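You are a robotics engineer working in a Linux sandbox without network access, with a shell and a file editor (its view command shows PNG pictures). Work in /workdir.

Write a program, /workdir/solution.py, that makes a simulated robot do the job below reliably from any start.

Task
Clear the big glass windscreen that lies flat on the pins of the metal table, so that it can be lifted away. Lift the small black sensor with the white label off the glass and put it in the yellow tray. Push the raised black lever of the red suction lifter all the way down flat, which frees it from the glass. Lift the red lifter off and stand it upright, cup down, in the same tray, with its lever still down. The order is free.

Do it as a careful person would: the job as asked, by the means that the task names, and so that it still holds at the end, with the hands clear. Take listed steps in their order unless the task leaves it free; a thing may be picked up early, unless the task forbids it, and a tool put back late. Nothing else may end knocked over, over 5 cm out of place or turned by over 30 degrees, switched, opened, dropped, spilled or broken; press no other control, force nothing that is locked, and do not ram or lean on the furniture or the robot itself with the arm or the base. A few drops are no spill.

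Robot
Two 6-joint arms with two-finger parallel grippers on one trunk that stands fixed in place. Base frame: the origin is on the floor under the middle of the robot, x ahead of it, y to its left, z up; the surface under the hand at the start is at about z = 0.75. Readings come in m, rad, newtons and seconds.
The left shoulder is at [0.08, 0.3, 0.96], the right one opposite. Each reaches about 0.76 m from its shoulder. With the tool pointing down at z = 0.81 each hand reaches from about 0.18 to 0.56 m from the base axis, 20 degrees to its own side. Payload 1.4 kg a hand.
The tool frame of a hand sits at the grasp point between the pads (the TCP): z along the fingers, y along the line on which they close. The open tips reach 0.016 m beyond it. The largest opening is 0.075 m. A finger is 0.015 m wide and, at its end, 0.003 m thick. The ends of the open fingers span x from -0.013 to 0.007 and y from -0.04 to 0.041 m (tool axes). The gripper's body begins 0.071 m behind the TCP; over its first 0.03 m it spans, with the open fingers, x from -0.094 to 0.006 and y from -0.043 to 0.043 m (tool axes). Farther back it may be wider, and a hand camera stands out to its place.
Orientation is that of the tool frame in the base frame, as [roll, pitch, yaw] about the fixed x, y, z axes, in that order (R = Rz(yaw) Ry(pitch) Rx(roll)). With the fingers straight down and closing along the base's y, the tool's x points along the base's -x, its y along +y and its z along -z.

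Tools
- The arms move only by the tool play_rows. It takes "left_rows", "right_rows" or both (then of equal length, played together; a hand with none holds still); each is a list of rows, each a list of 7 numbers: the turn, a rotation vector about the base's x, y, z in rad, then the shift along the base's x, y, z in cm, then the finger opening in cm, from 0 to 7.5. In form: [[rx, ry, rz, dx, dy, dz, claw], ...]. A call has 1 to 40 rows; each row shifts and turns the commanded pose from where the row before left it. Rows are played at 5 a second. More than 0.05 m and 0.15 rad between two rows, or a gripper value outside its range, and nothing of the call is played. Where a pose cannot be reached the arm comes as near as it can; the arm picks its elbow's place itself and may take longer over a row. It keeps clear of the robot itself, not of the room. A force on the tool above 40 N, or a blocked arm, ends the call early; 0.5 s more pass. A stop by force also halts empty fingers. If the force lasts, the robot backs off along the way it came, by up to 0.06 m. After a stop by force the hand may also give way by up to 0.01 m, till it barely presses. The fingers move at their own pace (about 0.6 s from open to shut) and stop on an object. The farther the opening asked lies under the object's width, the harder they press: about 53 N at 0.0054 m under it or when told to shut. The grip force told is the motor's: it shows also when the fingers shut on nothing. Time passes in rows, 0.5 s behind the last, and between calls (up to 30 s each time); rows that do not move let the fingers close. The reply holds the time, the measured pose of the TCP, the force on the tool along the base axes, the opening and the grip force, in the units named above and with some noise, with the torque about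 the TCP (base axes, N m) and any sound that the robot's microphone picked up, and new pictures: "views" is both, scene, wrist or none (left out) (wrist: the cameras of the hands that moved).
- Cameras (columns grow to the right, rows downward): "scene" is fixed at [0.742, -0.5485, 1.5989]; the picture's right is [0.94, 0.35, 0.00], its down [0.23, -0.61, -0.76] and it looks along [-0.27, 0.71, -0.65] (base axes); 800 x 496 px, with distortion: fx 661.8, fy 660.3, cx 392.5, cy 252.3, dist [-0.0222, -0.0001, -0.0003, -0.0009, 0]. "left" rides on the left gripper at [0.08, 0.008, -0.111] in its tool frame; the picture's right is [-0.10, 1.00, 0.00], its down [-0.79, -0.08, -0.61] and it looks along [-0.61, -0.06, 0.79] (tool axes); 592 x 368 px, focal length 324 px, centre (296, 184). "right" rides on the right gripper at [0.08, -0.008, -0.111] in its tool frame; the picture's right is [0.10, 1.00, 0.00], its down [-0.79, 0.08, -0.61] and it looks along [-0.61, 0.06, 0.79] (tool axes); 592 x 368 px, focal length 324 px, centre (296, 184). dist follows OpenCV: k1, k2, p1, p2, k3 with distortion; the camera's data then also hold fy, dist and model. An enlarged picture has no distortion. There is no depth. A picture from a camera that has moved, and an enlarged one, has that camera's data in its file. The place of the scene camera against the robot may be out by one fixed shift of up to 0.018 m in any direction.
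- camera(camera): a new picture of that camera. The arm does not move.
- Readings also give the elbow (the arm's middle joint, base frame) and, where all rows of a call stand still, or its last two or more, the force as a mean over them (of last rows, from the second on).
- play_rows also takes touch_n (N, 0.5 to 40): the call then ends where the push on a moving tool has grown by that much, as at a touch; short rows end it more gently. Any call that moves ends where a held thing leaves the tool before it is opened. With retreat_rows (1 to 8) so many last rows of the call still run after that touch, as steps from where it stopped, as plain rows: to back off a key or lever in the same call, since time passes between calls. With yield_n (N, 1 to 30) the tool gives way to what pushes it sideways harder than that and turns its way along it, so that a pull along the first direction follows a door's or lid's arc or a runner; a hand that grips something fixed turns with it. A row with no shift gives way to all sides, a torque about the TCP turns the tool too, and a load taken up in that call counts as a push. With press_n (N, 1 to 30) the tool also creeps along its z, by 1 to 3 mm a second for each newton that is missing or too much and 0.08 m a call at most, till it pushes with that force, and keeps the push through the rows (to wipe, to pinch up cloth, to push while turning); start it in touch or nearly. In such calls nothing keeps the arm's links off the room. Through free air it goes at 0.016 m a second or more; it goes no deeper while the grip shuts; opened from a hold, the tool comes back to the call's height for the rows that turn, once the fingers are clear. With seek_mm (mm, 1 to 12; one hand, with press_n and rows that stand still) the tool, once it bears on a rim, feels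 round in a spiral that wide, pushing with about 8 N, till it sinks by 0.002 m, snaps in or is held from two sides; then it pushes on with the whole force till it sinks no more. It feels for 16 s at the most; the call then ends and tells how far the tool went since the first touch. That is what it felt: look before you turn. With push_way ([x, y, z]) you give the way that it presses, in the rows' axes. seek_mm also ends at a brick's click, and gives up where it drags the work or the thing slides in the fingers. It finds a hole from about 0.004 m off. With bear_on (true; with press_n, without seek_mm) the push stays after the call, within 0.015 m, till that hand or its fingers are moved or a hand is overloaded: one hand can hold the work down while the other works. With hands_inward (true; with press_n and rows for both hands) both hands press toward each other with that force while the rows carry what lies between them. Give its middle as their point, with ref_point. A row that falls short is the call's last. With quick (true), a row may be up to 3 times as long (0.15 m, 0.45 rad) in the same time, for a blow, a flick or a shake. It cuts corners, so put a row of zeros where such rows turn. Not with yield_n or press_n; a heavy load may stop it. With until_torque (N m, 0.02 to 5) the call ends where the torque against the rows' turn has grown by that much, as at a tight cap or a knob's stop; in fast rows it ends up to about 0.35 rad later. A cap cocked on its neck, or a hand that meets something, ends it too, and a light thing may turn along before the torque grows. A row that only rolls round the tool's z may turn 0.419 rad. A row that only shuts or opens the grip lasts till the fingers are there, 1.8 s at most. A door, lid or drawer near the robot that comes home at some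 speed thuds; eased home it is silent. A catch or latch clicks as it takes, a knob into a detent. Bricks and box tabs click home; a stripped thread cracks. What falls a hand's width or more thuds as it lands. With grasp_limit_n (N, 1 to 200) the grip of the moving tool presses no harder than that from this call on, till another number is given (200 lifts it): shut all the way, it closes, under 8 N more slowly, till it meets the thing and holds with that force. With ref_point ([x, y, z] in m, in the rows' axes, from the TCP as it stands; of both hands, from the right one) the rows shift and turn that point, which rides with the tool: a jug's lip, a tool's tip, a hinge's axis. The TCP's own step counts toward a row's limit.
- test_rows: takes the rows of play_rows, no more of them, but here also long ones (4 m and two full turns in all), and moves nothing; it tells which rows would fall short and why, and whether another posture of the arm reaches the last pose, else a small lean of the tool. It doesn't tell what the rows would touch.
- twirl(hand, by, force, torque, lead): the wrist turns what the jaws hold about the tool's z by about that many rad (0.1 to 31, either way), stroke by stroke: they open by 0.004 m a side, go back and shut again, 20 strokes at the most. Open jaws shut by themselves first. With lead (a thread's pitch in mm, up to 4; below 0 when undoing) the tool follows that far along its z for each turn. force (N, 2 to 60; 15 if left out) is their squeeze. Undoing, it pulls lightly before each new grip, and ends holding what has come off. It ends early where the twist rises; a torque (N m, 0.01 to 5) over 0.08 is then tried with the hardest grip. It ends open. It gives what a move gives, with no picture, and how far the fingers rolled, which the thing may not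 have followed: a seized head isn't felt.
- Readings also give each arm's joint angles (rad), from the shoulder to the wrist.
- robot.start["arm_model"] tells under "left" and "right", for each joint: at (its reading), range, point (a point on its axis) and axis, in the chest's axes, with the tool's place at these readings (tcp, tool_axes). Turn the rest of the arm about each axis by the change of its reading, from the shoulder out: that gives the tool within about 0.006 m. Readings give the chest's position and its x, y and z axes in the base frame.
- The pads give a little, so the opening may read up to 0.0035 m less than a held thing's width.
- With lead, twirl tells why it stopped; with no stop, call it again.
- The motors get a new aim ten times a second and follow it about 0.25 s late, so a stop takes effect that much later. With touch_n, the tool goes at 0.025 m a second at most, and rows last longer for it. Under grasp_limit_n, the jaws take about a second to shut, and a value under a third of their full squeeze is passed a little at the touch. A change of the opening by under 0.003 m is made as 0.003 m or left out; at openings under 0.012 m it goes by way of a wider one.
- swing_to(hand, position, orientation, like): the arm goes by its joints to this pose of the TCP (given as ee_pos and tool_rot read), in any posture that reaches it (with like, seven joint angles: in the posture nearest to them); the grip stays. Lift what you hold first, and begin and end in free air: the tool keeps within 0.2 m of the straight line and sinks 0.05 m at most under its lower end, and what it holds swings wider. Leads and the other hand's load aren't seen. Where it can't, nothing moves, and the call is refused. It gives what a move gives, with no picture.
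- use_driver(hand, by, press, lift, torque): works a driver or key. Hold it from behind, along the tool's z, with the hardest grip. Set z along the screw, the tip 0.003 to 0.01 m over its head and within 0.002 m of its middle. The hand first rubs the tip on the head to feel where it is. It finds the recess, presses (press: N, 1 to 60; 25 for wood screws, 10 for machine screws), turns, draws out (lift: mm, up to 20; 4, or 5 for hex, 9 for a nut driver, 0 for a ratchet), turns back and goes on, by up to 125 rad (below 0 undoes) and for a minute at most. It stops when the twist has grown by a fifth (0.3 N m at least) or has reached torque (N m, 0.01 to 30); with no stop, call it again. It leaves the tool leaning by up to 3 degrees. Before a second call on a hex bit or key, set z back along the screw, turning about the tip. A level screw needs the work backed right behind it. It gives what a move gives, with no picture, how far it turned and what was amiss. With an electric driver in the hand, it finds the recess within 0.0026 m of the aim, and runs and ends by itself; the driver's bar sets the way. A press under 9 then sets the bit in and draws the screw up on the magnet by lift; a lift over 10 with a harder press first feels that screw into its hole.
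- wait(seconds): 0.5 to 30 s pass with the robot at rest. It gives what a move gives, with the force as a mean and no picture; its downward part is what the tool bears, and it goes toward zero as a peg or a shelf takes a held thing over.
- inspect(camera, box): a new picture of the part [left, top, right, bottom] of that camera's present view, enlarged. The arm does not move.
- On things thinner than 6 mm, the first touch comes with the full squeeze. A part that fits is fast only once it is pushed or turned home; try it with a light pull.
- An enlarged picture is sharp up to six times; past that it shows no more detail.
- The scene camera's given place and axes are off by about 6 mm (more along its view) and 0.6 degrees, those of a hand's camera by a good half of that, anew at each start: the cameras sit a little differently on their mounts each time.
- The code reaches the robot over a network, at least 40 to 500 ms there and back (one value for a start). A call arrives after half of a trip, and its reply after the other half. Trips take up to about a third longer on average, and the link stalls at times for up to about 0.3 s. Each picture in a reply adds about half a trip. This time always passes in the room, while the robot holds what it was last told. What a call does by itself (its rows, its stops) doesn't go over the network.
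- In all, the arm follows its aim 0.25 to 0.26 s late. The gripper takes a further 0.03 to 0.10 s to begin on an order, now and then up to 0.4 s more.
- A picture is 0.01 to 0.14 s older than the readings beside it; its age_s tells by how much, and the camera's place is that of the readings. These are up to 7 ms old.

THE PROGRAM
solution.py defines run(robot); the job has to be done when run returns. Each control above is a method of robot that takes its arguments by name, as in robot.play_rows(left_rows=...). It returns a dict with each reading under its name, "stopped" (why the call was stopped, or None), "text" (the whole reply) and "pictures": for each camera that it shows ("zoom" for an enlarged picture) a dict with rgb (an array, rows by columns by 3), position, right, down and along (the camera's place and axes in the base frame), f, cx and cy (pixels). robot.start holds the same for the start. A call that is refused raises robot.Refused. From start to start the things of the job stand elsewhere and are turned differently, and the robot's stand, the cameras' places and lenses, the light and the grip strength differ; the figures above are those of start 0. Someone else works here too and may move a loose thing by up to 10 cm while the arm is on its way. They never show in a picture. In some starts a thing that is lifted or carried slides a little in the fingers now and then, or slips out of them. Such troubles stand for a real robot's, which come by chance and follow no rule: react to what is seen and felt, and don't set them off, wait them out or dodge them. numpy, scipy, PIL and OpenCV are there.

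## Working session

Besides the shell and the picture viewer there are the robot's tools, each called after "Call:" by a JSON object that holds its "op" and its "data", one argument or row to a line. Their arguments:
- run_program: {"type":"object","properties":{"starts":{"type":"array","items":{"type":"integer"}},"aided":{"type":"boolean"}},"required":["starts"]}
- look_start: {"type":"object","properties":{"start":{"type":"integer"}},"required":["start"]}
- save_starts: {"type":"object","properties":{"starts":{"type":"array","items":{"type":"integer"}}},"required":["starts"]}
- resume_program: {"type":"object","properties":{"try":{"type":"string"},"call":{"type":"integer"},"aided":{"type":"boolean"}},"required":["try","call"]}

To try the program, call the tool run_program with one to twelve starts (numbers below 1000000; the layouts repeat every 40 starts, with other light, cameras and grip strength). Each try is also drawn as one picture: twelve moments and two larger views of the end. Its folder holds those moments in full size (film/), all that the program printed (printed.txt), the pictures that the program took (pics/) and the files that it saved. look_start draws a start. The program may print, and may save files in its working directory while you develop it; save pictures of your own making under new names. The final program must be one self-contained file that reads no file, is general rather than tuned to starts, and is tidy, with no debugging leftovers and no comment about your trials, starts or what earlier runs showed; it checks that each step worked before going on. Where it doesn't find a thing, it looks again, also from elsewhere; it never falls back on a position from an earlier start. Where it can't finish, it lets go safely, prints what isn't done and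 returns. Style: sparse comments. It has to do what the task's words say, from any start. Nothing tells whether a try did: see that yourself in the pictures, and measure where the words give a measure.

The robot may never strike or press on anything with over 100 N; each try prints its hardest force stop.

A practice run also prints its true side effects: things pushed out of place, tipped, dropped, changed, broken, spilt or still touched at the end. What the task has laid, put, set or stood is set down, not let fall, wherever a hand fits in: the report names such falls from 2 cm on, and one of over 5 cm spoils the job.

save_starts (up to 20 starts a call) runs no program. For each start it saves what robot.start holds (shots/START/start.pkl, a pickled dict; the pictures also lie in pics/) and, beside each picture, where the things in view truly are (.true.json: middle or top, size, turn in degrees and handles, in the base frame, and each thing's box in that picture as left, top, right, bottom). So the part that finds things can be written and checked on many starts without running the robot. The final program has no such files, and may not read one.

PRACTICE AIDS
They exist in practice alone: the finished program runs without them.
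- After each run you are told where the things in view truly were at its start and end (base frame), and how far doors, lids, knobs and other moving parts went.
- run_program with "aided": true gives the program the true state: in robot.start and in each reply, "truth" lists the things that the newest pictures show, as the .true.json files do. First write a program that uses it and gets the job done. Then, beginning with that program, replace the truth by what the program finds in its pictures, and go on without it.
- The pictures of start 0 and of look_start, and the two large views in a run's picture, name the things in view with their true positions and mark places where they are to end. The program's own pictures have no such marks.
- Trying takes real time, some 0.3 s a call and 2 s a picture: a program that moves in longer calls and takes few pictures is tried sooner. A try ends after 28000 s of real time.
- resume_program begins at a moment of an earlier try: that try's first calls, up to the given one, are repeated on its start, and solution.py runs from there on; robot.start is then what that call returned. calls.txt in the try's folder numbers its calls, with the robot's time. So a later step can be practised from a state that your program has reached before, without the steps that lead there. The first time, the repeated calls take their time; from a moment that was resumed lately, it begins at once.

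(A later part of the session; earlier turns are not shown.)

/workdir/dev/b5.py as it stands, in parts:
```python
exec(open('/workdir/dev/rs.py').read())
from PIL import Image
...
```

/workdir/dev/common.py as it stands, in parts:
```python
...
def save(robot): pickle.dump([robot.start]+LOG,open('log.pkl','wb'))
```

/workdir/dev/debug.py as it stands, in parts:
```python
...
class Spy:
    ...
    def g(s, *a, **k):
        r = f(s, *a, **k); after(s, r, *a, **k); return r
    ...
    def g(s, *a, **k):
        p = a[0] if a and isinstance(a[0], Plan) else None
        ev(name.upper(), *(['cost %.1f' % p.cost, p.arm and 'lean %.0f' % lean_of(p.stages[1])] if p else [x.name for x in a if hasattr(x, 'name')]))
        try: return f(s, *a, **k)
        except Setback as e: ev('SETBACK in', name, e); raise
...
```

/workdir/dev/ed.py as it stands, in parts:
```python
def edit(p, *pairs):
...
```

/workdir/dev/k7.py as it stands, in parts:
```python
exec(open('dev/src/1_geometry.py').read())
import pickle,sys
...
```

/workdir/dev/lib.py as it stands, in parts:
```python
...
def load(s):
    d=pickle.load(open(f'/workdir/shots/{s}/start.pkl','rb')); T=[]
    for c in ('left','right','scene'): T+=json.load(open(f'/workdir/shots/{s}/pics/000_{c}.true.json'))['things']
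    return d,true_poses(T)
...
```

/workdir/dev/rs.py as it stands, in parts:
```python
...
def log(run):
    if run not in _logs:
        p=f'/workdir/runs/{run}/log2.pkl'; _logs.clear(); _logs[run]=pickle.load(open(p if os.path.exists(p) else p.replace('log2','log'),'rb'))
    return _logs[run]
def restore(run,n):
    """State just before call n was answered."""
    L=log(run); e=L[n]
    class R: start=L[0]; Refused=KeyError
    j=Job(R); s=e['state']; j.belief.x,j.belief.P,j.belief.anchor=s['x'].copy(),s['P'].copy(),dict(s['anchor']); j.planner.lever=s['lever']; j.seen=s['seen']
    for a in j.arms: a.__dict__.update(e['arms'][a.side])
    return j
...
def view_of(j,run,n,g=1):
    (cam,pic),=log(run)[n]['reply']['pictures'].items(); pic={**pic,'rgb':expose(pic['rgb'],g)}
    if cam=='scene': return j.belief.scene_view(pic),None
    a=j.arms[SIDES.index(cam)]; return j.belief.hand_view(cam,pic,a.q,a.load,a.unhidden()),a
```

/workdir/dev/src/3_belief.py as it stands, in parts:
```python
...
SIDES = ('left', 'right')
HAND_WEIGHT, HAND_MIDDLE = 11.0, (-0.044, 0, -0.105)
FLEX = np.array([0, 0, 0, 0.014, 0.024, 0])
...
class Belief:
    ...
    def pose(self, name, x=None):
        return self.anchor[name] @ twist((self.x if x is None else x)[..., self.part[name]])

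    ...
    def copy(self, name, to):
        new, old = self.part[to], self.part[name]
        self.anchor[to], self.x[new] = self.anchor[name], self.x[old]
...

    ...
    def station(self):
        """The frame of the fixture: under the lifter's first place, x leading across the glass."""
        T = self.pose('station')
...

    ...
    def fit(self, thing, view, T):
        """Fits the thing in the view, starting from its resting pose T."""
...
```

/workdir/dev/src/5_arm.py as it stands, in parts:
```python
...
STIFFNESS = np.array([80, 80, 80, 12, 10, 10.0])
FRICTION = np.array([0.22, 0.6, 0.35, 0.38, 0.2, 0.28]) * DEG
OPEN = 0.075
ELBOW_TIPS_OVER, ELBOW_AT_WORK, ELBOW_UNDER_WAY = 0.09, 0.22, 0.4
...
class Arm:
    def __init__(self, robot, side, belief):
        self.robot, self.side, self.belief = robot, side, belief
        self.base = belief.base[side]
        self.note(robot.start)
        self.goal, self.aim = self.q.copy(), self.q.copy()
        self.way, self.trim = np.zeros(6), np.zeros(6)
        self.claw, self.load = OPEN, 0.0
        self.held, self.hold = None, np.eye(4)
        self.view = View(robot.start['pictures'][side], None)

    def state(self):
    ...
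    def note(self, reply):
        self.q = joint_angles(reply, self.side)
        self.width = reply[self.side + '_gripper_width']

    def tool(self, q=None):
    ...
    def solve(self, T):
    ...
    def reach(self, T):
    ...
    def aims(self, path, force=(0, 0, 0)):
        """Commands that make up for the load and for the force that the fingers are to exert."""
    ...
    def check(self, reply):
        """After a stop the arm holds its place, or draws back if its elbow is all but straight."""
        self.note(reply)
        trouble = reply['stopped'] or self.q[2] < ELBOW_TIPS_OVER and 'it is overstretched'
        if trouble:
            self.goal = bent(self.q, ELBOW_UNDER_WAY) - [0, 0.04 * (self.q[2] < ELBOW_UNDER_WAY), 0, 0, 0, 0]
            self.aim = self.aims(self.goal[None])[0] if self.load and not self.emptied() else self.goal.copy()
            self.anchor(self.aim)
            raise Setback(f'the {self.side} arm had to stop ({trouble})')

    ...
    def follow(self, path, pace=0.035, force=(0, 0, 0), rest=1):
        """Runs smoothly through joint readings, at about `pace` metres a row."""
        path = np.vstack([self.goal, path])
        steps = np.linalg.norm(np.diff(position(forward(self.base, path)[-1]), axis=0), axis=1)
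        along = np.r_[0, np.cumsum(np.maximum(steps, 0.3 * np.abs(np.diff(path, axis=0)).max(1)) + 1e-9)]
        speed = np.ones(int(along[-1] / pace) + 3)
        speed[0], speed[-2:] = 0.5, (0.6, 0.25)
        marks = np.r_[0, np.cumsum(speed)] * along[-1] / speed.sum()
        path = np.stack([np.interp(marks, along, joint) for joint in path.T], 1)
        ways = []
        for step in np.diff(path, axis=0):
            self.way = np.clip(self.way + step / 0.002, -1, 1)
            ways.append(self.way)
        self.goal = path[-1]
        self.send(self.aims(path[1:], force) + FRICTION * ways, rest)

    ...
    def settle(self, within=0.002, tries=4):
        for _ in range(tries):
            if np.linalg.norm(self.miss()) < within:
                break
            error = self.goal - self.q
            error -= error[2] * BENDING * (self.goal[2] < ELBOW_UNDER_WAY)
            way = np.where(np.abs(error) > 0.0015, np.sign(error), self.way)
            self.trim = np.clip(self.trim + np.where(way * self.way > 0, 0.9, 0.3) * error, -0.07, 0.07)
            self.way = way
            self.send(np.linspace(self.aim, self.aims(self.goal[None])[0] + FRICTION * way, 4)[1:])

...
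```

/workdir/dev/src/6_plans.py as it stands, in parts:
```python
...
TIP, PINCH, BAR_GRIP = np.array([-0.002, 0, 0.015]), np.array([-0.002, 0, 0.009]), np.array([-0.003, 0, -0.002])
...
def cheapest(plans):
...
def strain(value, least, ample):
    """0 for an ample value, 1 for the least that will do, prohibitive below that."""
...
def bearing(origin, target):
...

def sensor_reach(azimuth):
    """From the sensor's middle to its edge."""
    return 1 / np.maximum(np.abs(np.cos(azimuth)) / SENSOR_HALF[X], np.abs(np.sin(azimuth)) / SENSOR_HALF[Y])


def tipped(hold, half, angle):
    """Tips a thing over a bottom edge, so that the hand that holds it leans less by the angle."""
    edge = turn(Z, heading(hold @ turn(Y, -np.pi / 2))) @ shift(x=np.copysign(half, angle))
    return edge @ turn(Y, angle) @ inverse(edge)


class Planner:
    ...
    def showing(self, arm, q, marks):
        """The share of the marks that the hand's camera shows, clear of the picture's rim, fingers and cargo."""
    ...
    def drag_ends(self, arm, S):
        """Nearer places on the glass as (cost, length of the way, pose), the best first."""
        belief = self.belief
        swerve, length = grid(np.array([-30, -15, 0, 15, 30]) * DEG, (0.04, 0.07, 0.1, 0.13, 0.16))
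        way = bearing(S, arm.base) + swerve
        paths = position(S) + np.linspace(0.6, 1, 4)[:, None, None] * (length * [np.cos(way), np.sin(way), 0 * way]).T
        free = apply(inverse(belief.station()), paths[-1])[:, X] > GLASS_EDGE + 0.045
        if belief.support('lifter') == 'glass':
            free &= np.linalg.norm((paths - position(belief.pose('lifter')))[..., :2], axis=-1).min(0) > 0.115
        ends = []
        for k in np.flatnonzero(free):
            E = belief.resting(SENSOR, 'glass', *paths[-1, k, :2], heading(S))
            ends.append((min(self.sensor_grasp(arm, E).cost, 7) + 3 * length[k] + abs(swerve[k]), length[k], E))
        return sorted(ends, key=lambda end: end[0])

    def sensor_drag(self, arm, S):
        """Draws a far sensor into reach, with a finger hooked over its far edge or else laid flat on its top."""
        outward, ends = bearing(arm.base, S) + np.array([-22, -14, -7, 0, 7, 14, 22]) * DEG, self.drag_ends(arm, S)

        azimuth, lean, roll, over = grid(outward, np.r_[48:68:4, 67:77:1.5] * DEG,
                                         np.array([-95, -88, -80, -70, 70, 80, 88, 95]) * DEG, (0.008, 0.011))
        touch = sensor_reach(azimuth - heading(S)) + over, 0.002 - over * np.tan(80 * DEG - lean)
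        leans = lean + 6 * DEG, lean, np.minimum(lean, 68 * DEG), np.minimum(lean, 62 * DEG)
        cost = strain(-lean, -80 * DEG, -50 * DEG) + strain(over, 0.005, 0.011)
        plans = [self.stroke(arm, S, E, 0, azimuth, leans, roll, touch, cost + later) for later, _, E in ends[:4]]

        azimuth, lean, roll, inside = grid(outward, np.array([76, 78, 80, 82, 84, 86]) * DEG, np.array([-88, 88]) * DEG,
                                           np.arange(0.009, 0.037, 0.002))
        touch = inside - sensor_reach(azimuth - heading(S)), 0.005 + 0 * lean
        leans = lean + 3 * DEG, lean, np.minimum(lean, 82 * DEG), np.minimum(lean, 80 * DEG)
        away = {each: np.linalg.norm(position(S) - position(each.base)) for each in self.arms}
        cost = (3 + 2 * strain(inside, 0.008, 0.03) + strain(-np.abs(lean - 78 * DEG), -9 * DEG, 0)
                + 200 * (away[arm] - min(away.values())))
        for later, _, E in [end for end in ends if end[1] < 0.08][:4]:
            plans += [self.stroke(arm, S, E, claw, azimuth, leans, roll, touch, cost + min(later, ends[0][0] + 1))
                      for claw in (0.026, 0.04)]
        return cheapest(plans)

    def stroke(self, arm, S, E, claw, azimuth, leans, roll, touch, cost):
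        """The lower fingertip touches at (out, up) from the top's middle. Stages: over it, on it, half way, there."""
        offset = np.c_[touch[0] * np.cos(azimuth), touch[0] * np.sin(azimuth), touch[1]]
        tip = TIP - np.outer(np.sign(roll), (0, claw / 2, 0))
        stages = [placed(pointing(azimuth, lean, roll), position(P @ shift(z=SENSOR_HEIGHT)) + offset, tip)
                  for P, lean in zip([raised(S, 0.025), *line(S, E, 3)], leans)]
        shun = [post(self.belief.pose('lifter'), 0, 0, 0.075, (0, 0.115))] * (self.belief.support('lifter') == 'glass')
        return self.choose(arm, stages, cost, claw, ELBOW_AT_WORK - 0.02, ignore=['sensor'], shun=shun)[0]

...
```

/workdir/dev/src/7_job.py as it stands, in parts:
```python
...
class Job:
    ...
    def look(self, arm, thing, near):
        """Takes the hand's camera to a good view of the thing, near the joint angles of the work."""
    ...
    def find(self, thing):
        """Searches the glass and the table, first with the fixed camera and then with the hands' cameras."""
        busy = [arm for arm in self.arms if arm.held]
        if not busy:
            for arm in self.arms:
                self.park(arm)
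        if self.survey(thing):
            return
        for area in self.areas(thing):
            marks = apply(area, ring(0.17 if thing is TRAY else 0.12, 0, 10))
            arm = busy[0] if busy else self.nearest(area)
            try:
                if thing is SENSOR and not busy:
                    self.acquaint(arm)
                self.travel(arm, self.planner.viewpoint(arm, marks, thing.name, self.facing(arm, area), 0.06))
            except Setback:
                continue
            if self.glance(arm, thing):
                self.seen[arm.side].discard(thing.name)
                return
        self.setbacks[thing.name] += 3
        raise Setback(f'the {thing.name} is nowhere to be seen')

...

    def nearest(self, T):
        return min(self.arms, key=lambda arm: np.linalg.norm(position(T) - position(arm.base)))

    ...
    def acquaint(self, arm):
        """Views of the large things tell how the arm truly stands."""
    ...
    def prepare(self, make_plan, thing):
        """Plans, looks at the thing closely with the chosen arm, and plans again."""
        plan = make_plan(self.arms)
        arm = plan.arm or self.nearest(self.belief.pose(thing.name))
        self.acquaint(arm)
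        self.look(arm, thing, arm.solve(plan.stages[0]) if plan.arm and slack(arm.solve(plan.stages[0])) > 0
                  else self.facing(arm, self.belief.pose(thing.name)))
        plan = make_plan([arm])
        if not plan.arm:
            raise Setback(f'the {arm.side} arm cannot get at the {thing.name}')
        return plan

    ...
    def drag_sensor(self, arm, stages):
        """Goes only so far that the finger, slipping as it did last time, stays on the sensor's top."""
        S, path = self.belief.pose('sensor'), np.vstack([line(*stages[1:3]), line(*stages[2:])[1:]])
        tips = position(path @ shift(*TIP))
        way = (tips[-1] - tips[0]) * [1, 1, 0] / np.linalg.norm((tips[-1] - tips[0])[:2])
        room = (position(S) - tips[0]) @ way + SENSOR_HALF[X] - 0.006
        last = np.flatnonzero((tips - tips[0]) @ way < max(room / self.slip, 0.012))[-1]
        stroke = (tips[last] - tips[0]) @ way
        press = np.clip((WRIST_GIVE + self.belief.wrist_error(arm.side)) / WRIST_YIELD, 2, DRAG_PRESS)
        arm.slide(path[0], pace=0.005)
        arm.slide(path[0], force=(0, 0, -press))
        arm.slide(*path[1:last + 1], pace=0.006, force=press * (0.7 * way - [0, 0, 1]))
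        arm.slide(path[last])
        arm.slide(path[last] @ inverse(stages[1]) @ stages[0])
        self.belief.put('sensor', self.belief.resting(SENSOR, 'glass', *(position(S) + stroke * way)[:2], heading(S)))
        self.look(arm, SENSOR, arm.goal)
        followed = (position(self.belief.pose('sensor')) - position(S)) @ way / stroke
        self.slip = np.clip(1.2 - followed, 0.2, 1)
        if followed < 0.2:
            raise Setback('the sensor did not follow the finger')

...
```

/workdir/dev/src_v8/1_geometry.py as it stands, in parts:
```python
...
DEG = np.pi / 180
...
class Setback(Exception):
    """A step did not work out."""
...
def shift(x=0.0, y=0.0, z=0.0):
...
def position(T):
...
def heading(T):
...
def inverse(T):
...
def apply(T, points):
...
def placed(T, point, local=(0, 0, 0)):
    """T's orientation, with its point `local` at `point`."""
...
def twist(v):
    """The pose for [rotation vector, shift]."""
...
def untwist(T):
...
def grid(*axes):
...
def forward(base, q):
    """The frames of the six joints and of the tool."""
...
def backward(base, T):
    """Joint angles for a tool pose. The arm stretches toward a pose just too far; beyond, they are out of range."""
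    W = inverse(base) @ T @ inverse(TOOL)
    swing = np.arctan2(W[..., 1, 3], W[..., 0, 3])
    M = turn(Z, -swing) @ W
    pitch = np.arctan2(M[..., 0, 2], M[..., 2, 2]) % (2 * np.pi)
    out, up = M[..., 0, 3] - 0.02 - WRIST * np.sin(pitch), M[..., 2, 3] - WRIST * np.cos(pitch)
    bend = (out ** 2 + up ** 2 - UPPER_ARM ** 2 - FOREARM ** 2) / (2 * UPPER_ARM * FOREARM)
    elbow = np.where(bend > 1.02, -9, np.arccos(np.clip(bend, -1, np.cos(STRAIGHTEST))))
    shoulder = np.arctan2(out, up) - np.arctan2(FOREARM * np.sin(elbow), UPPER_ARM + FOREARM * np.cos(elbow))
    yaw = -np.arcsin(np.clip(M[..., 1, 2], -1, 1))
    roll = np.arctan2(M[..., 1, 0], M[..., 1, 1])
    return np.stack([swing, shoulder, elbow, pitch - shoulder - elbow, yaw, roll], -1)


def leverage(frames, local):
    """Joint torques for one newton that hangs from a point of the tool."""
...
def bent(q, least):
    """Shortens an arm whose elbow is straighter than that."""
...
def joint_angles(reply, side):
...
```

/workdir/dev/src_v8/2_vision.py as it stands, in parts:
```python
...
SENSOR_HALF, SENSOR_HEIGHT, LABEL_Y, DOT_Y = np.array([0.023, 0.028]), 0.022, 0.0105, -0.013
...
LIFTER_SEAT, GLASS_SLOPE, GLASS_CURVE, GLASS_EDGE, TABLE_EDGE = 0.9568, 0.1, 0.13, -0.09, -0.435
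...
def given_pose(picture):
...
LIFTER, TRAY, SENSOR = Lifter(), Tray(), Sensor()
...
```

View /tmp/p.png

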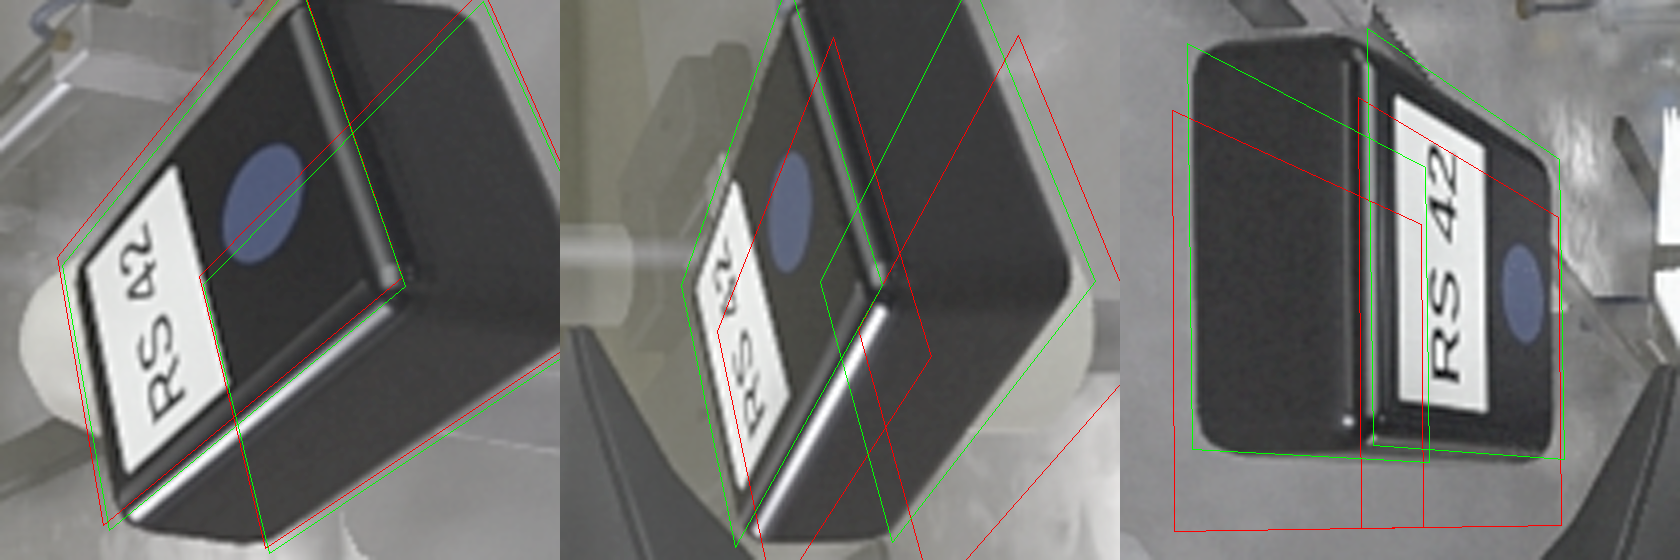

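```bash
cd /workdir && cat > dev/b6.py <<'EOF'
exec(open('/workdir/dev/rs.py').read())
run=sys.argv[1]; L=log(run)
for n in map(int,sys.argv[2:]):
    e=L[n]; side=e['args']['camera']; r=e['reply']; pic=r['pictures'][side]
    j=restore(run,n); a=j.arms[SIDES.index(side)]
    read=forward(a.base,a.q)[-1]@j.belief.mount[side]; g=given_pose(pic)
    print(n,list(r.keys())[:6],{k:pic[k] for k in pic if k in('age_s',)},'q',a.q,'given-read',untwist(inverse(read)@g)*[57,57,57,1000,1000,1000], 'aim',a.aim)
    print('    prev', L[n-1]['name'], L[n-1]['reply']['time_s'], r.get('time_s'), L[n-1]['reply']['text'][:0])
EOF
OMP_NUM_THREADS=1 python3 dev/b6.py 047_start120 22 36 38 130 132 136 138 140 142 144 146 152
```

```text
22 ['stopped', 'text', 'taken', 'truth', 'pictures'] {'age_s': 0.019} q [ 0.325  1.257  0.228  0.237 -0.257 -1.55 ] given-read [ 0.169 -0.079 -0.152  0.852  0.175 -1.107] aim [ 0.322  1.241  0.274  0.218 -0.258 -1.541]
    prev play_rows 81.9 None 
36 ['stopped', 'text', 'taken', 'truth', 'pictures'] {'age_s': 0.039} q [ 0.346  1.129  0.449 -0.004 -0.239 -1.607] given-read [ 0.207 -0.    -0.203  0.401  0.477 -1.066] aim [ 0.347  1.101  0.466 -0.015 -0.236 -1.61 ]
    prev play_rows 114.6 None 
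38 ['stopped', 'text', 'taken', 'truth', 'pictures'] {'age_s': 0.016} q [ 0.33   1.272  0.186  0.252 -0.257 -1.543] given-read [0.044 0.194 0.258 3.922 0.522 0.522] aim [ 0.328  1.252  0.247  0.23  -0.257 -1.539]
    prev play_rows 119.3 None 
130 ['stopped', 'text', 'taken', 'truth', 'pictures'] {'age_s': 0.035} q [-0.422  1.026  0.483 -0.001  0.487  1.688] given-read [-0.096  0.055 -0.049  0.624 -0.036  0.673] aim [-0.419  1.006  0.49  -0.013  0.494  1.692]
    prev play_rows 330.1 None 
132 ['stopped', 'text', 'taken', 'truth', 'pictures'] {'age_s': 0.033} q [-0.443  1.203  0.322  0.001  0.252  1.548] given-read [-0.04   0.101  0.014  1.388  0.071  0.524] aim [-0.448  1.215  0.307  0.021  0.242  1.54 ]
    prev play_rows 334.4 None 
136 ['stopped', 'text', 'taken', 'truth', 'pictures'] {'age_s': 0.031} q [-0.466  1.019  0.437  0.142  0.297  1.667] given-read [-0.045  0.067 -0.102  0.369 -0.548  0.096] aim [-0.467  1.     0.438  0.155  0.308  1.672]
    prev play_rows 344.4 None 
138 ['stopped', 'text', 'taken', 'truth', 'pictures'] {'age_s': 0.023} q [-0.443  1.203  0.306  0.018  0.257  1.546] given-read [-0.002  0.116  0.056  1.379 -0.501  0.116] aim [-0.439  1.22   0.283  0.03   0.249  1.537]
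    prev play_rows 348.5 None 
140 ['stopped', 'text', 'taken', 'truth', 'pictures'] {'age_s': 0.032} q [-0.522  1.11   0.432 -0.13   0.1    1.67 ] given-read [ 0.027  0.028 -0.1    0.07  -0.446 -0.053] aim [-0.524  1.089  0.445 -0.142  0.092  1.678]
    prev play_rows 353.5 None 
142 ['stopped', 'text', 'taken', 'truth', 'pictures'] {'age_s': 0.029} q [-0.447  1.21   0.31   0.031  0.245  1.545] given-read [ 0.014  0.145 -0.052  1.287  0.017  0.193] aim [-0.441  1.224  0.276  0.046  0.256  1.539]
    prev play_rows 357.9 None 
144 ['stopped', 'text', 'taken', 'truth', 'pictures'] {'age_s': 0.03} q [-0.415  1.035  0.493  0.004  0.487  1.716] given-read [-0.105  0.097 -0.071  0.431 -0.199  0.885] aim [-0.412  1.011  0.509 -0.009  0.497  1.719]
    prev play_rows 363.2 None 
146 ['stopped', 'text', 'taken', 'truth', 'pictures'] {'age_s': 0.031} q [-0.442  1.199  0.327  0.017  0.253  1.545] given-read [-0.001  0.074 -0.059  0.348 -0.428 -0.328] aim [-0.444  1.208  0.31   0.028  0.249  1.539]
    prev play_rows 370.0 None 
152 ['stopped', 'text', 'taken', 'truth', 'pictures'] {'age_s': 0.025} q [-0.44   1.204  0.308  0.032  0.252  1.543] given-read [ 0.036  0.093 -0.05   0.78  -0.309 -0.155] aim [-0.443  1.213  0.293  0.026  0.248  1.538]
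    prev play_rows 385.3 None 
```

```bash
cd /workdir && cat > dev/b7.py <<'EOF'
exec(open('/workdir/dev/rs.py').read())
from PIL import Image
run=sys.argv[1]; L=log(run); t=[]
for n in map(int,sys.argv[2:]):
    (side,pic),=L[n]['reply']['pictures'].items(); im=np.array(pic['rgb']).copy()
    for y in range(0,368,46): im[y,::4]=(0,255,0)
    t.append(im); r=L[n-1]['reply']; print(n,pic['f'],pic['cx'],pic['cy'],r[side+'_joint angles'],r[side+'_force'])
Image.fromarray(np.hstack(t)).save('/tmp/p.png')
EOF
OMP_NUM_THREADS=1 python3 dev/b7.py 047_start120 132 138 152
```

```text
132 323.9 296.0 184.0 [0.443, 1.203, 0.0, 0.562, -0.239, 1.319, -1.548] [-11.7, 6.1, -0.9]
138 323.9 296.0 184.0 [0.443, 1.203, 0.0, 0.546, -0.222, 1.314, -1.546] [-13.3, 5.7, -1.6]
152 323.9 296.0 184.0 [0.44, 1.204, 0.0, 0.548, -0.208, 1.319, -1.543] [-21.8, 9.6, -2.9]
```

View /tmp/p.png

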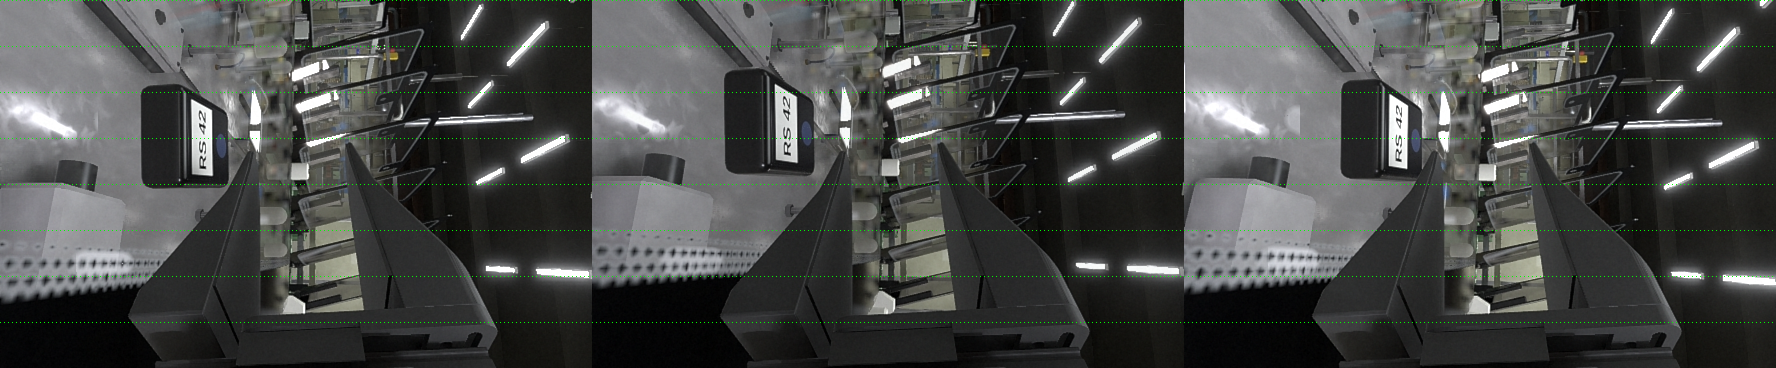

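```bash
cd /workdir && cat > dev/b8.py <<'EOF'
exec(open('/workdir/dev/rs.py').read())
import multiprocessing as mp
NAMES={'lifter': 'suction lifter', 'tray': 'kit tray', 'sensor': 'rain sensor'}
def one(run):
    L=log(run); out=[]; truth={}
    for n,e in enumerate(L):
        r=e if n==0 else e['reply']
        for t in r.get('truth') or []: truth[t['name']]={**truth.get(t['name'],{}),**t}
        if n==0 or e['name']!='camera' or e['args']['camera']=='scene': continue
        j=restore(run,n); b=j.belief; v,a=view_of(j,run,n)
        way=(a.aim-a.aims(a.goal[None])[0])/FRICTION
        for th in (LIFTER,TRAY,SENSOR):
            if th.name not in b.anchor or th.name==a.held or NAMES[th.name] not in truth: continue
            if j.planner.showing(a,a.q[None],apply(b.pose(th.name),th.marks))[0]<0.6: continue
            nxt=L[min(n+1,len(L)-1)]['state']; b2=restore(run,min(n+1,len(L)-1)).belief
            f=b2.fit(th,v,b2.pose(th.name))
            if f.quality<0.9 or f.extent<0.7: continue
            t=truth[NAMES[th.name]]
            if 'centre' not in t: continue
            out.append(dict(n=n,side=a.side,q=a.q,way=way,aim=a.aim,load=a.load,name=th.name,pose=f.pose,U=np.linalg.qr(f.jacobian)[1],centre=np.array(t['centre']),yaw=t['yaw'],T=b2.pose(th.name)))
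    b=restore(run,len(L)-1).belief
    return run,dict(views=out,x=b.x,part=b.part,base=b.base,mount=b.mount)
runs=[p.split('/')[-2] for p in sorted(glob.glob('/workdir/runs/03[5-8]*/log.pkl')+glob.glob('/workdir/runs/04[257]*/log.pkl'))]
with mp.Pool(2) as p: R=dict(p.map(one,runs))
pickle.dump(R,open('/workdir/dev/views.pkl','wb')); print(len(R),sum(len(r['views']) for r in R.values()))
EOF
time OMP_NUM_THREADS=1 python3 dev/b8.py
```

```text
57 1021
real	1m53.858s
user	3m29.281s
sys	0m1.358s
```

```bash
cd /workdir && cat > dev/b9.py <<'EOF'
exec(open('/workdir/dev/rs.py').read())
R=pickle.load(open('/workdir/dev/views.pkl','rb'))
H_={'lifter': 0.0485, 'tray': 0.0175, 'sensor': 0.011}
spread=np.r_[np.array([1, 1.2, 1.6, 4.5, 2.2, 2.6]) * DEG, [0.03] * 3, [0.45 * DEG] * 3, [0.0035] * 3]
def system(r,side):
    V=[v for v in r['views'] if v['side']==side and v['load']==0]
    if len(V)<5: return None
    base,mount=r['base'][side],r['mount'][side]; e0=r['x'][r['part'][side]]
    segs={}
    for v in V: v['seg']=segs.setdefault((v['name'],*v['centre'].round(3),v['yaw']),len(segs))
    P0={}
    for v in V: P0[v['seg']]=placed(v['T'],v['centre'],(0,0,H_[v['name']]))
    rows=[]
    for v in V:
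        fr=forward(base,v['q']); tq=HAND_WEIGHT*leverage(fr,HAND_MIDDLE); droop=FLEX*tq
        eye=position(inverse(v['pose'])); floor=np.diag(np.r_[[0.3*DEG]*3,[0.0005+0.002*v['pose'][Z,3]]*3]**2)
        if v['name']=='sensor': floor[3:,3:]+=np.outer(eye,eye)*(0.006*(eye[:2]@eye[:2])/eye[Z]**2)**2
        W=inverse(np.linalg.cholesky(np.eye(6)+v['U']@floor@v['U'].T))@v['U']
        def res(p):
            e=e0+p[...,:15]
            cam=forward(shift(*np.moveaxis(e[...,6:9],-1,0))@base,v['q']+e[...,:6]+droop)[-1]@mount@twist(e[...,9:])
            return untwist(inverse(cam@v['pose'])@P0[v['seg']]@twist(p[...,15:]))@W.T
        val=res(np.vstack([np.zeros(21),1e-5*np.eye(21)])); J=(val[1:]-val[0]).T/1e-5
        A=np.zeros((6,15+6*len(segs))); A[:,:15]=J[:,:15]; A[:,15+6*v['seg']:21+6*v['seg']]=J[:,15:]
        rows.append((val[0],A,J[:,:6],v,tq))
    pri=np.r_[spread,np.tile([0.7*DEG]*3+[0.002]*3,len(segs))]; off=np.r_[e0,np.zeros(6*len(segs))]
    return rows,pri,off
S=[(k,s,y) for k,r in R.items() for s in SIDES for y in [system(r,s)] if y]
def fit(feat,label,each=False):
    N=0;g=0;chi=0;cnt=0; per=[]
    for k,side,(rows,pri,off) in S:
        y=np.concatenate([r[0] for r in rows]); A=np.vstack([r[1] for r in rows]); G=np.vstack([r[2]@feat(r[3],r[4]) for r in rows])
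        y=y-A@off; C=inverse(np.eye(len(y))+(A*pri**2)@A.T)
        c=y@C@y; w=1/max(1,c/len(y)/2)
        N=N+w*G.T@C@G; g=g+w*G.T@C@y; chi+=w*c; cnt+=len(y)
        if each: n1=G.T@C@G; per.append((-(G.T@C@y)[0]/n1[0,0]/DEG,n1[0,0]**-.5/DEG))
    b=-np.linalg.solve(N+1e-9*np.eye(len(g)),g); print(label,b/DEG,'+-',np.sqrt(np.diag(inverse(N+1e-9*np.eye(len(g)))))/DEG,'chi %.0f -> %.0f of %d'%(chi,chi+g@b,cnt))
    if each: print(np.array([p for p in per if p[1]<0.08])[:,0].round(2))
fit(lambda v,t:np.diag(np.clip(v['way'],-1,1)),'way')
fit(lambda v,t:np.diag(np.clip(v['way'],-1,1))[:,:1],'way1',True)
fit(lambda v,t:np.diag(np.clip((v['aim']-v['q'])/FRICTION,-2,2)),'lag')
fit(lambda v,t:np.diag(np.tanh(t/0.05)),'sign torque')
fit(lambda v,t:np.diag(t),'torque')
fit(lambda v,t:np.diag(v['q']),'scale')
EOF
OMP_NUM_THREADS=1 python3 dev/b9.py
```

```text
way [-0.143  0.012  0.013  0.023 -0.037  0.006] +- [0.005 0.006 0.006 0.009 0.012 0.016] chi 4366 -> 3341 of 6054
way1 [-0.139] +- [0.004] chi 4366 -> 3363 of 6054
[-0.19 -0.12 -0.19 -0.16 -0.13 -0.19 -0.13 -0.08 -0.1  -0.12 -0.12 -0.15 -0.15 -0.09 -0.1  -0.13 -0.15 -0.17 -0.11 -0.22 -0.13 -0.05 -0.08 -0.13 -0.16 -0.14 -0.19 -0.18 -0.15 -0.13 -0.14 -0.08 -0.17
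 -0.24 -0.27 -0.18 -0.11 -0.11 -0.07 -0.14 -0.09 -0.13 -0.11 -0.18 -0.14 -0.01 -0.11 -0.13 -0.13 -0.17 -0.22 -0.13 -0.14 -0.17 -0.13 -0.14 -0.13 -0.18 -0.17 -0.09 -0.17 -0.19 -0.08 -0.14 -0.1  -0.14
 -0.18 -0.15 -0.2  -0.13 -0.13 -0.14 -0.18 -0.14 -0.09]
lag [-0.138  0.01   0.023  0.022 -0.045  0.015] +- [0.005 0.004 0.006 0.009 0.008 0.013] chi 4366 -> 3545 of 6054
sign torque [-0.     0.082 -0.339  0.062  0.04  -2.785] +- [1811851.636       0.146       0.191       0.039       0.024       1.362] chi 4366 -> 4353 of 6054
torque [ -0.      0.036  -0.181  -0.118  -0.684 -56.17 ] +- [1811851.636       0.013       0.032       0.059       0.129      27.288] chi 4366 -> 4278 of 6054
scale [-0.694  0.309  0.254  0.259 -0.099  0.034] +- [0.051 0.053 0.038 0.048 0.064 0.017] chi 4366 -> 4098 of 6054
```

```bash
cd /workdir && sed -i '/^fit(/d' dev/b9.py && cat >> dev/b9.py <<'EOF'
w=lambda v:np.diag(np.clip(v['way'],-1,1))
fit(lambda v,t:np.c_[w(v)[:,:1],np.diag(v['q'])],'way1+scale')
fit(lambda v,t:np.c_[w(v)[:,:1],np.diag(t)[:,1:5]],'way1+torque')
fit(lambda v,t:np.c_[w(v)[:,:1],np.diag(t)[:,1:5],np.diag(v['q'])],'way1+torque+scale')
fit(lambda v,t:np.c_[w(v)[:,:1],(w(v)*(np.abs(t)<0.15))[:,4:5],(w(v)*(np.abs(t)>0.15))[:,4:5]],'way1+way5 unloaded/loaded')
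EOF
OMP_NUM_THREADS=1 python3 dev/b9.py
```

```text
way1+scale [-0.133 -0.28   0.408  0.278  0.304 -0.01   0.022] +- [0.005 0.053 0.053 0.038 0.048 0.064 0.017] chi 4366 -> 3243 of 6054
way1+torque [-0.139  0.039 -0.181 -0.147 -0.601] +- [0.004 0.013 0.032 0.059 0.129] chi 4366 -> 3275 of 6054
way1+torque+scale [-0.135 -0.043 -0.076 -0.028 -1.437 -0.261  0.454  0.17   0.146 -0.571  0.019] +- [0.005 0.03  0.041 0.082 0.29  0.057 0.096 0.054 0.079 0.139 0.017] chi 4366 -> 3199 of 6054
way1+way5 unloaded/loaded [-0.144 -0.052  0.028] +- [0.005 0.013 0.027] chi 4366 -> 3345 of 6054
```

```bash
cd /workdir && cp -r dev/src dev/src_v9a && python3 - <<'EOF'
exec(open('dev/ed.py').read())
edit('1_geometry.py', ("bend > 1.02","bend > 1.05"))
edit('5_arm.py', ("FRICTION = np.array([0.22, 0.6, 0.35, 0.38, 0.2, 0.28]) * DEG\n",
"""PLAY = np.array([0.14, 0, 0, 0, 0, 0]) * DEG
LAG = PLAY + np.array([0.22, 0.6, 0.35, 0.38, 0.2, 0.28]) * DEG
"""),
("""        self.note(robot.start)
        self.goal, self.aim = self.q.copy(), self.q.copy()
        self.way, self.trim = np.zeros(6), np.zeros(6)
        self.claw, self.load = OPEN, 0.0
""","""        self.way, self.trim = np.zeros(6), np.zeros(6)
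        self.note(robot.start)
        self.goal, self.aim = self.q.copy(), self.q.copy()
        self.claw, self.load, self.strained = OPEN, 0.0, False
"""),
("self.q = joint_angles(reply, self.side)\n","self.q = joint_angles(reply, self.side) - PLAY * self.way\n"),
("+ FRICTION * ways","+ LAG * ways"),("+ FRICTION * way,","+ LAG * way,"),
("""            self.goal = bent(self.q, ELBOW_UNDER_WAY) - [0, 0.04 * (self.q[2] < ELBOW_UNDER_WAY), 0, 0, 0, 0]
""","""            self.strained = self.q[2] < ELBOW_UNDER_WAY
            self.goal = bent(self.q, ELBOW_UNDER_WAY) - [0, 0.04 * self.strained, 0, 0, 0, 0]
"""))
edit('6_plans.py', (('def sensor_reach(azimuth):','def tipped('), '''def level(azimuth):
    return np.stack([np.cos(azimuth), np.sin(azimuth), 0 * azimuth], -1)


def run_on_top(S, offset, way):
    """How far a point, at an offset from the sensor's middle, can go along a way before it leaves the top."""
    offset, way = (offset @ S[:3, :3])[..., :2], (way @ S[:3, :3])[..., :2]
    return ((SENSOR_HALF - offset * np.sign(way)) / (np.abs(way) + 1e-9)).min(-1)


'''),
("""        swerve, length = grid(np.array([-30, -15, 0, 15, 30]) * DEG, (0.04, 0.07, 0.1, 0.13, 0.16))
        way = bearing(S, arm.base) + swerve
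        paths = position(S) + np.linspace(0.6, 1, 4)[:, None, None] * (length * [np.cos(way), np.sin(way), 0 * way]).T
        free = apply(inverse(belief.station()), paths[-1])[:, X] > GLASS_EDGE + 0.045
""","""        swerve, length = grid(np.arange(-45, 46, 15) * DEG, (0.04, 0.07, 0.1, 0.13, 0.16))
        ways = length[:, None] * level(bearing(S, arm.base) + swerve)
        paths = position(S) + np.linspace(0.6, 1, 4)[:, None, None] * ways
        free = apply(inverse(belief.station()), paths[-1])[:, X] > GLASS_EDGE + 0.045
        free &= length * np.abs(swerve) < 0.16 * 32 * DEG
"""),
("touch = sensor_reach(azimuth - heading(S)) + over, 0.002","touch = run_on_top(S, np.zeros(3), level(azimuth)) + over, 0.002"),
("touch = inside - sensor_reach(azimuth - heading(S)), 0.005 + 0 * lean","touch = inside - run_on_top(S, np.zeros(3), level(azimuth)), 0.005 + 0 * lean"),
(("        cost = (3 + 2 * strain(inside, 0.008, 0.03)","        return cheapest(plans)\n\n    def stroke"),
"""        cost = (2.5 + strain(inside, 0.008, 0.025) + strain(-np.abs(lean - 78 * DEG), -9 * DEG, 0)
                + 200 * (away[arm] - min(away.values())))
        for later, _, E in [end for end in ends if end[1] < 0.08][:14]:
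            run = run_on_top(S, touch[0][:, None] * level(azimuth), level(bearing(S, E)))
            total = cost + 4 * strain(run, 0.008, 0.035) + min(later, ends[0][0] + 1.5)
            if total.min() < cheapest(plans).cost:
                plans += [self.stroke(arm, S, E, claw, azimuth, leans, roll, touch, total) for claw in (0.026, 0.04)]
"""),
("offset = np.c_[touch[0] * np.cos(azimuth), touch[0] * np.sin(azimuth), touch[1]]","offset = touch[0][:, None] * level(azimuth) + np.outer(touch[1], (0, 0, 1))"))
edit('7_job.py', (("""        plan = make_plan(self.arms)
        arm = plan.arm or""","        self.acquaint(arm)\n        self.look(arm, thing, arm.solve"),
"""        arms = [arm for arm in self.arms if not (arm.strained and thing is SENSOR)] or self.arms
        for arm in self.arms:
            arm.strained = False
        plan = make_plan(arms)
        arm = plan.arm or self.nearest(self.belief.pose(thing.name), arms)
"""),
("""    def nearest(self, T):
        return min(self.arms,""","""    def nearest(self, T, arms):
        return min(arms,"""),
("arm = busy[0] if busy else self.nearest(area)","arm = self.nearest(area, busy or self.arms)"),
(("        tips = position(path @ shift(*TIP))","        last = np"),
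"""        tips = position(arm.tool(arm.reach(path)) @ shift(*TIP))
        way = level(bearing(shift(*tips[0]), shift(*tips[-1])))
        room = run_on_top(S, tips[0] - position(S), way) - 0.006
        if room < 0.003:
            raise Setback('the finger does not get far enough over the sensor')
"""))
EOF
sed -i 's/FRICTION/LAG/g' dev/b8.py dev/b9.py; dev/build.sh; cat > dev/b10.py <<'EOF'
exec(open('/workdir/dev/rs.py').read())
for run,n in (('047_start120',20),('047_start120',37),('047_start120',131),('047_start40',59),('047_start0',60),('047_start239',20),('047_start274',20),('047_start23',20)):
    j=restore(run,n); S=j.belief.pose('sensor')
    for arm in j.arms:
        t=time.time(); p=j.planner.sensor_drag(arm,S); t=time.time()-t
        if not p.arm: print(run,n,arm.side,'none %.1fs'%t); continue
        tips=position(p.stages@shift(*TIP)); way=level(bearing(shift(*tips[1]),shift(*tips[-1])))
        print(run,n,arm.side,'cost %.1f claw %.3f lean %.0f swerve %.0f len %.3f run %.3f inside %.3f %.1fs'%(p.cost,p.claw,np.degrees(np.arccos(-p.stages[1][2,2])),((np.arctan2(way[1],way[0])-bearing(S,arm.base))/DEG+180)%360-180,np.linalg.norm((tips[-1]-tips[1])[:2]),run_on_top(S,tips[1]-position(S),way),run_on_top(S,tips[1]-position(S),level(bearing(S,arm.base))),t))
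EOF
OMP_NUM_THREADS=1 python3 dev/b10.py
```

```text
1858 solution.py
047_start120 20 left none 1.0s
047_start120 20 right cost 9.9 claw 0.040 lean 84 swerve 46 len 0.039 run 0.027 inside 0.016 1.9s
047_start120 37 left none 1.2s
047_start120 37 right cost 10.2 claw 0.040 lean 84 swerve 46 len 0.039 run 0.027 inside 0.016 1.6s
047_start120 131 left cost 14.5 claw 0.040 lean 82 swerve -15 len 0.039 run 0.029 inside 0.023 1.7s
047_start120 131 right none 1.3s
047_start40 59 left none 1.2s
047_start40 59 right cost 8.9 claw 0.040 lean 82 swerve 46 len 0.040 run 0.031 inside 0.020 1.9s
047_start0 60 left none 1.5s
047_start0 60 right cost 9.1 claw 0.040 lean 84 swerve 47 len 0.039 run 0.032 inside 0.019 1.9s
047_start239 20 left none 0.5s
047_start239 20 right cost 3.2 claw 0.000 lean 70 swerve 0 len 0.130 run 0.068 inside 0.068 1.8s
047_start274 20 left none 5.7s
047_start274 20 right cost 11.9 claw 0.040 lean 80 swerve 0 len 0.070 run 0.030 inside 0.030 3.7s
047_start23 20 left cost 31.4 claw 0.040 lean 80 swerve -0 len 0.070 run 0.032 inside 0.032 4.3s
047_start23 20 right cost 1.5 claw 0.000 lean 52 swerve 0 len 0.100 run 0.067 inside 0.067 1.5s
```

```bash
cd /workdir && python3 - <<'EOF'
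exec(open('dev/ed.py').read())
edit('6_plans.py', ("        free &= length * np.abs(swerve) < 0.16 * 32 * DEG\n",""))
EOF
dev/build.sh
```

```text
1857 solution.py
```

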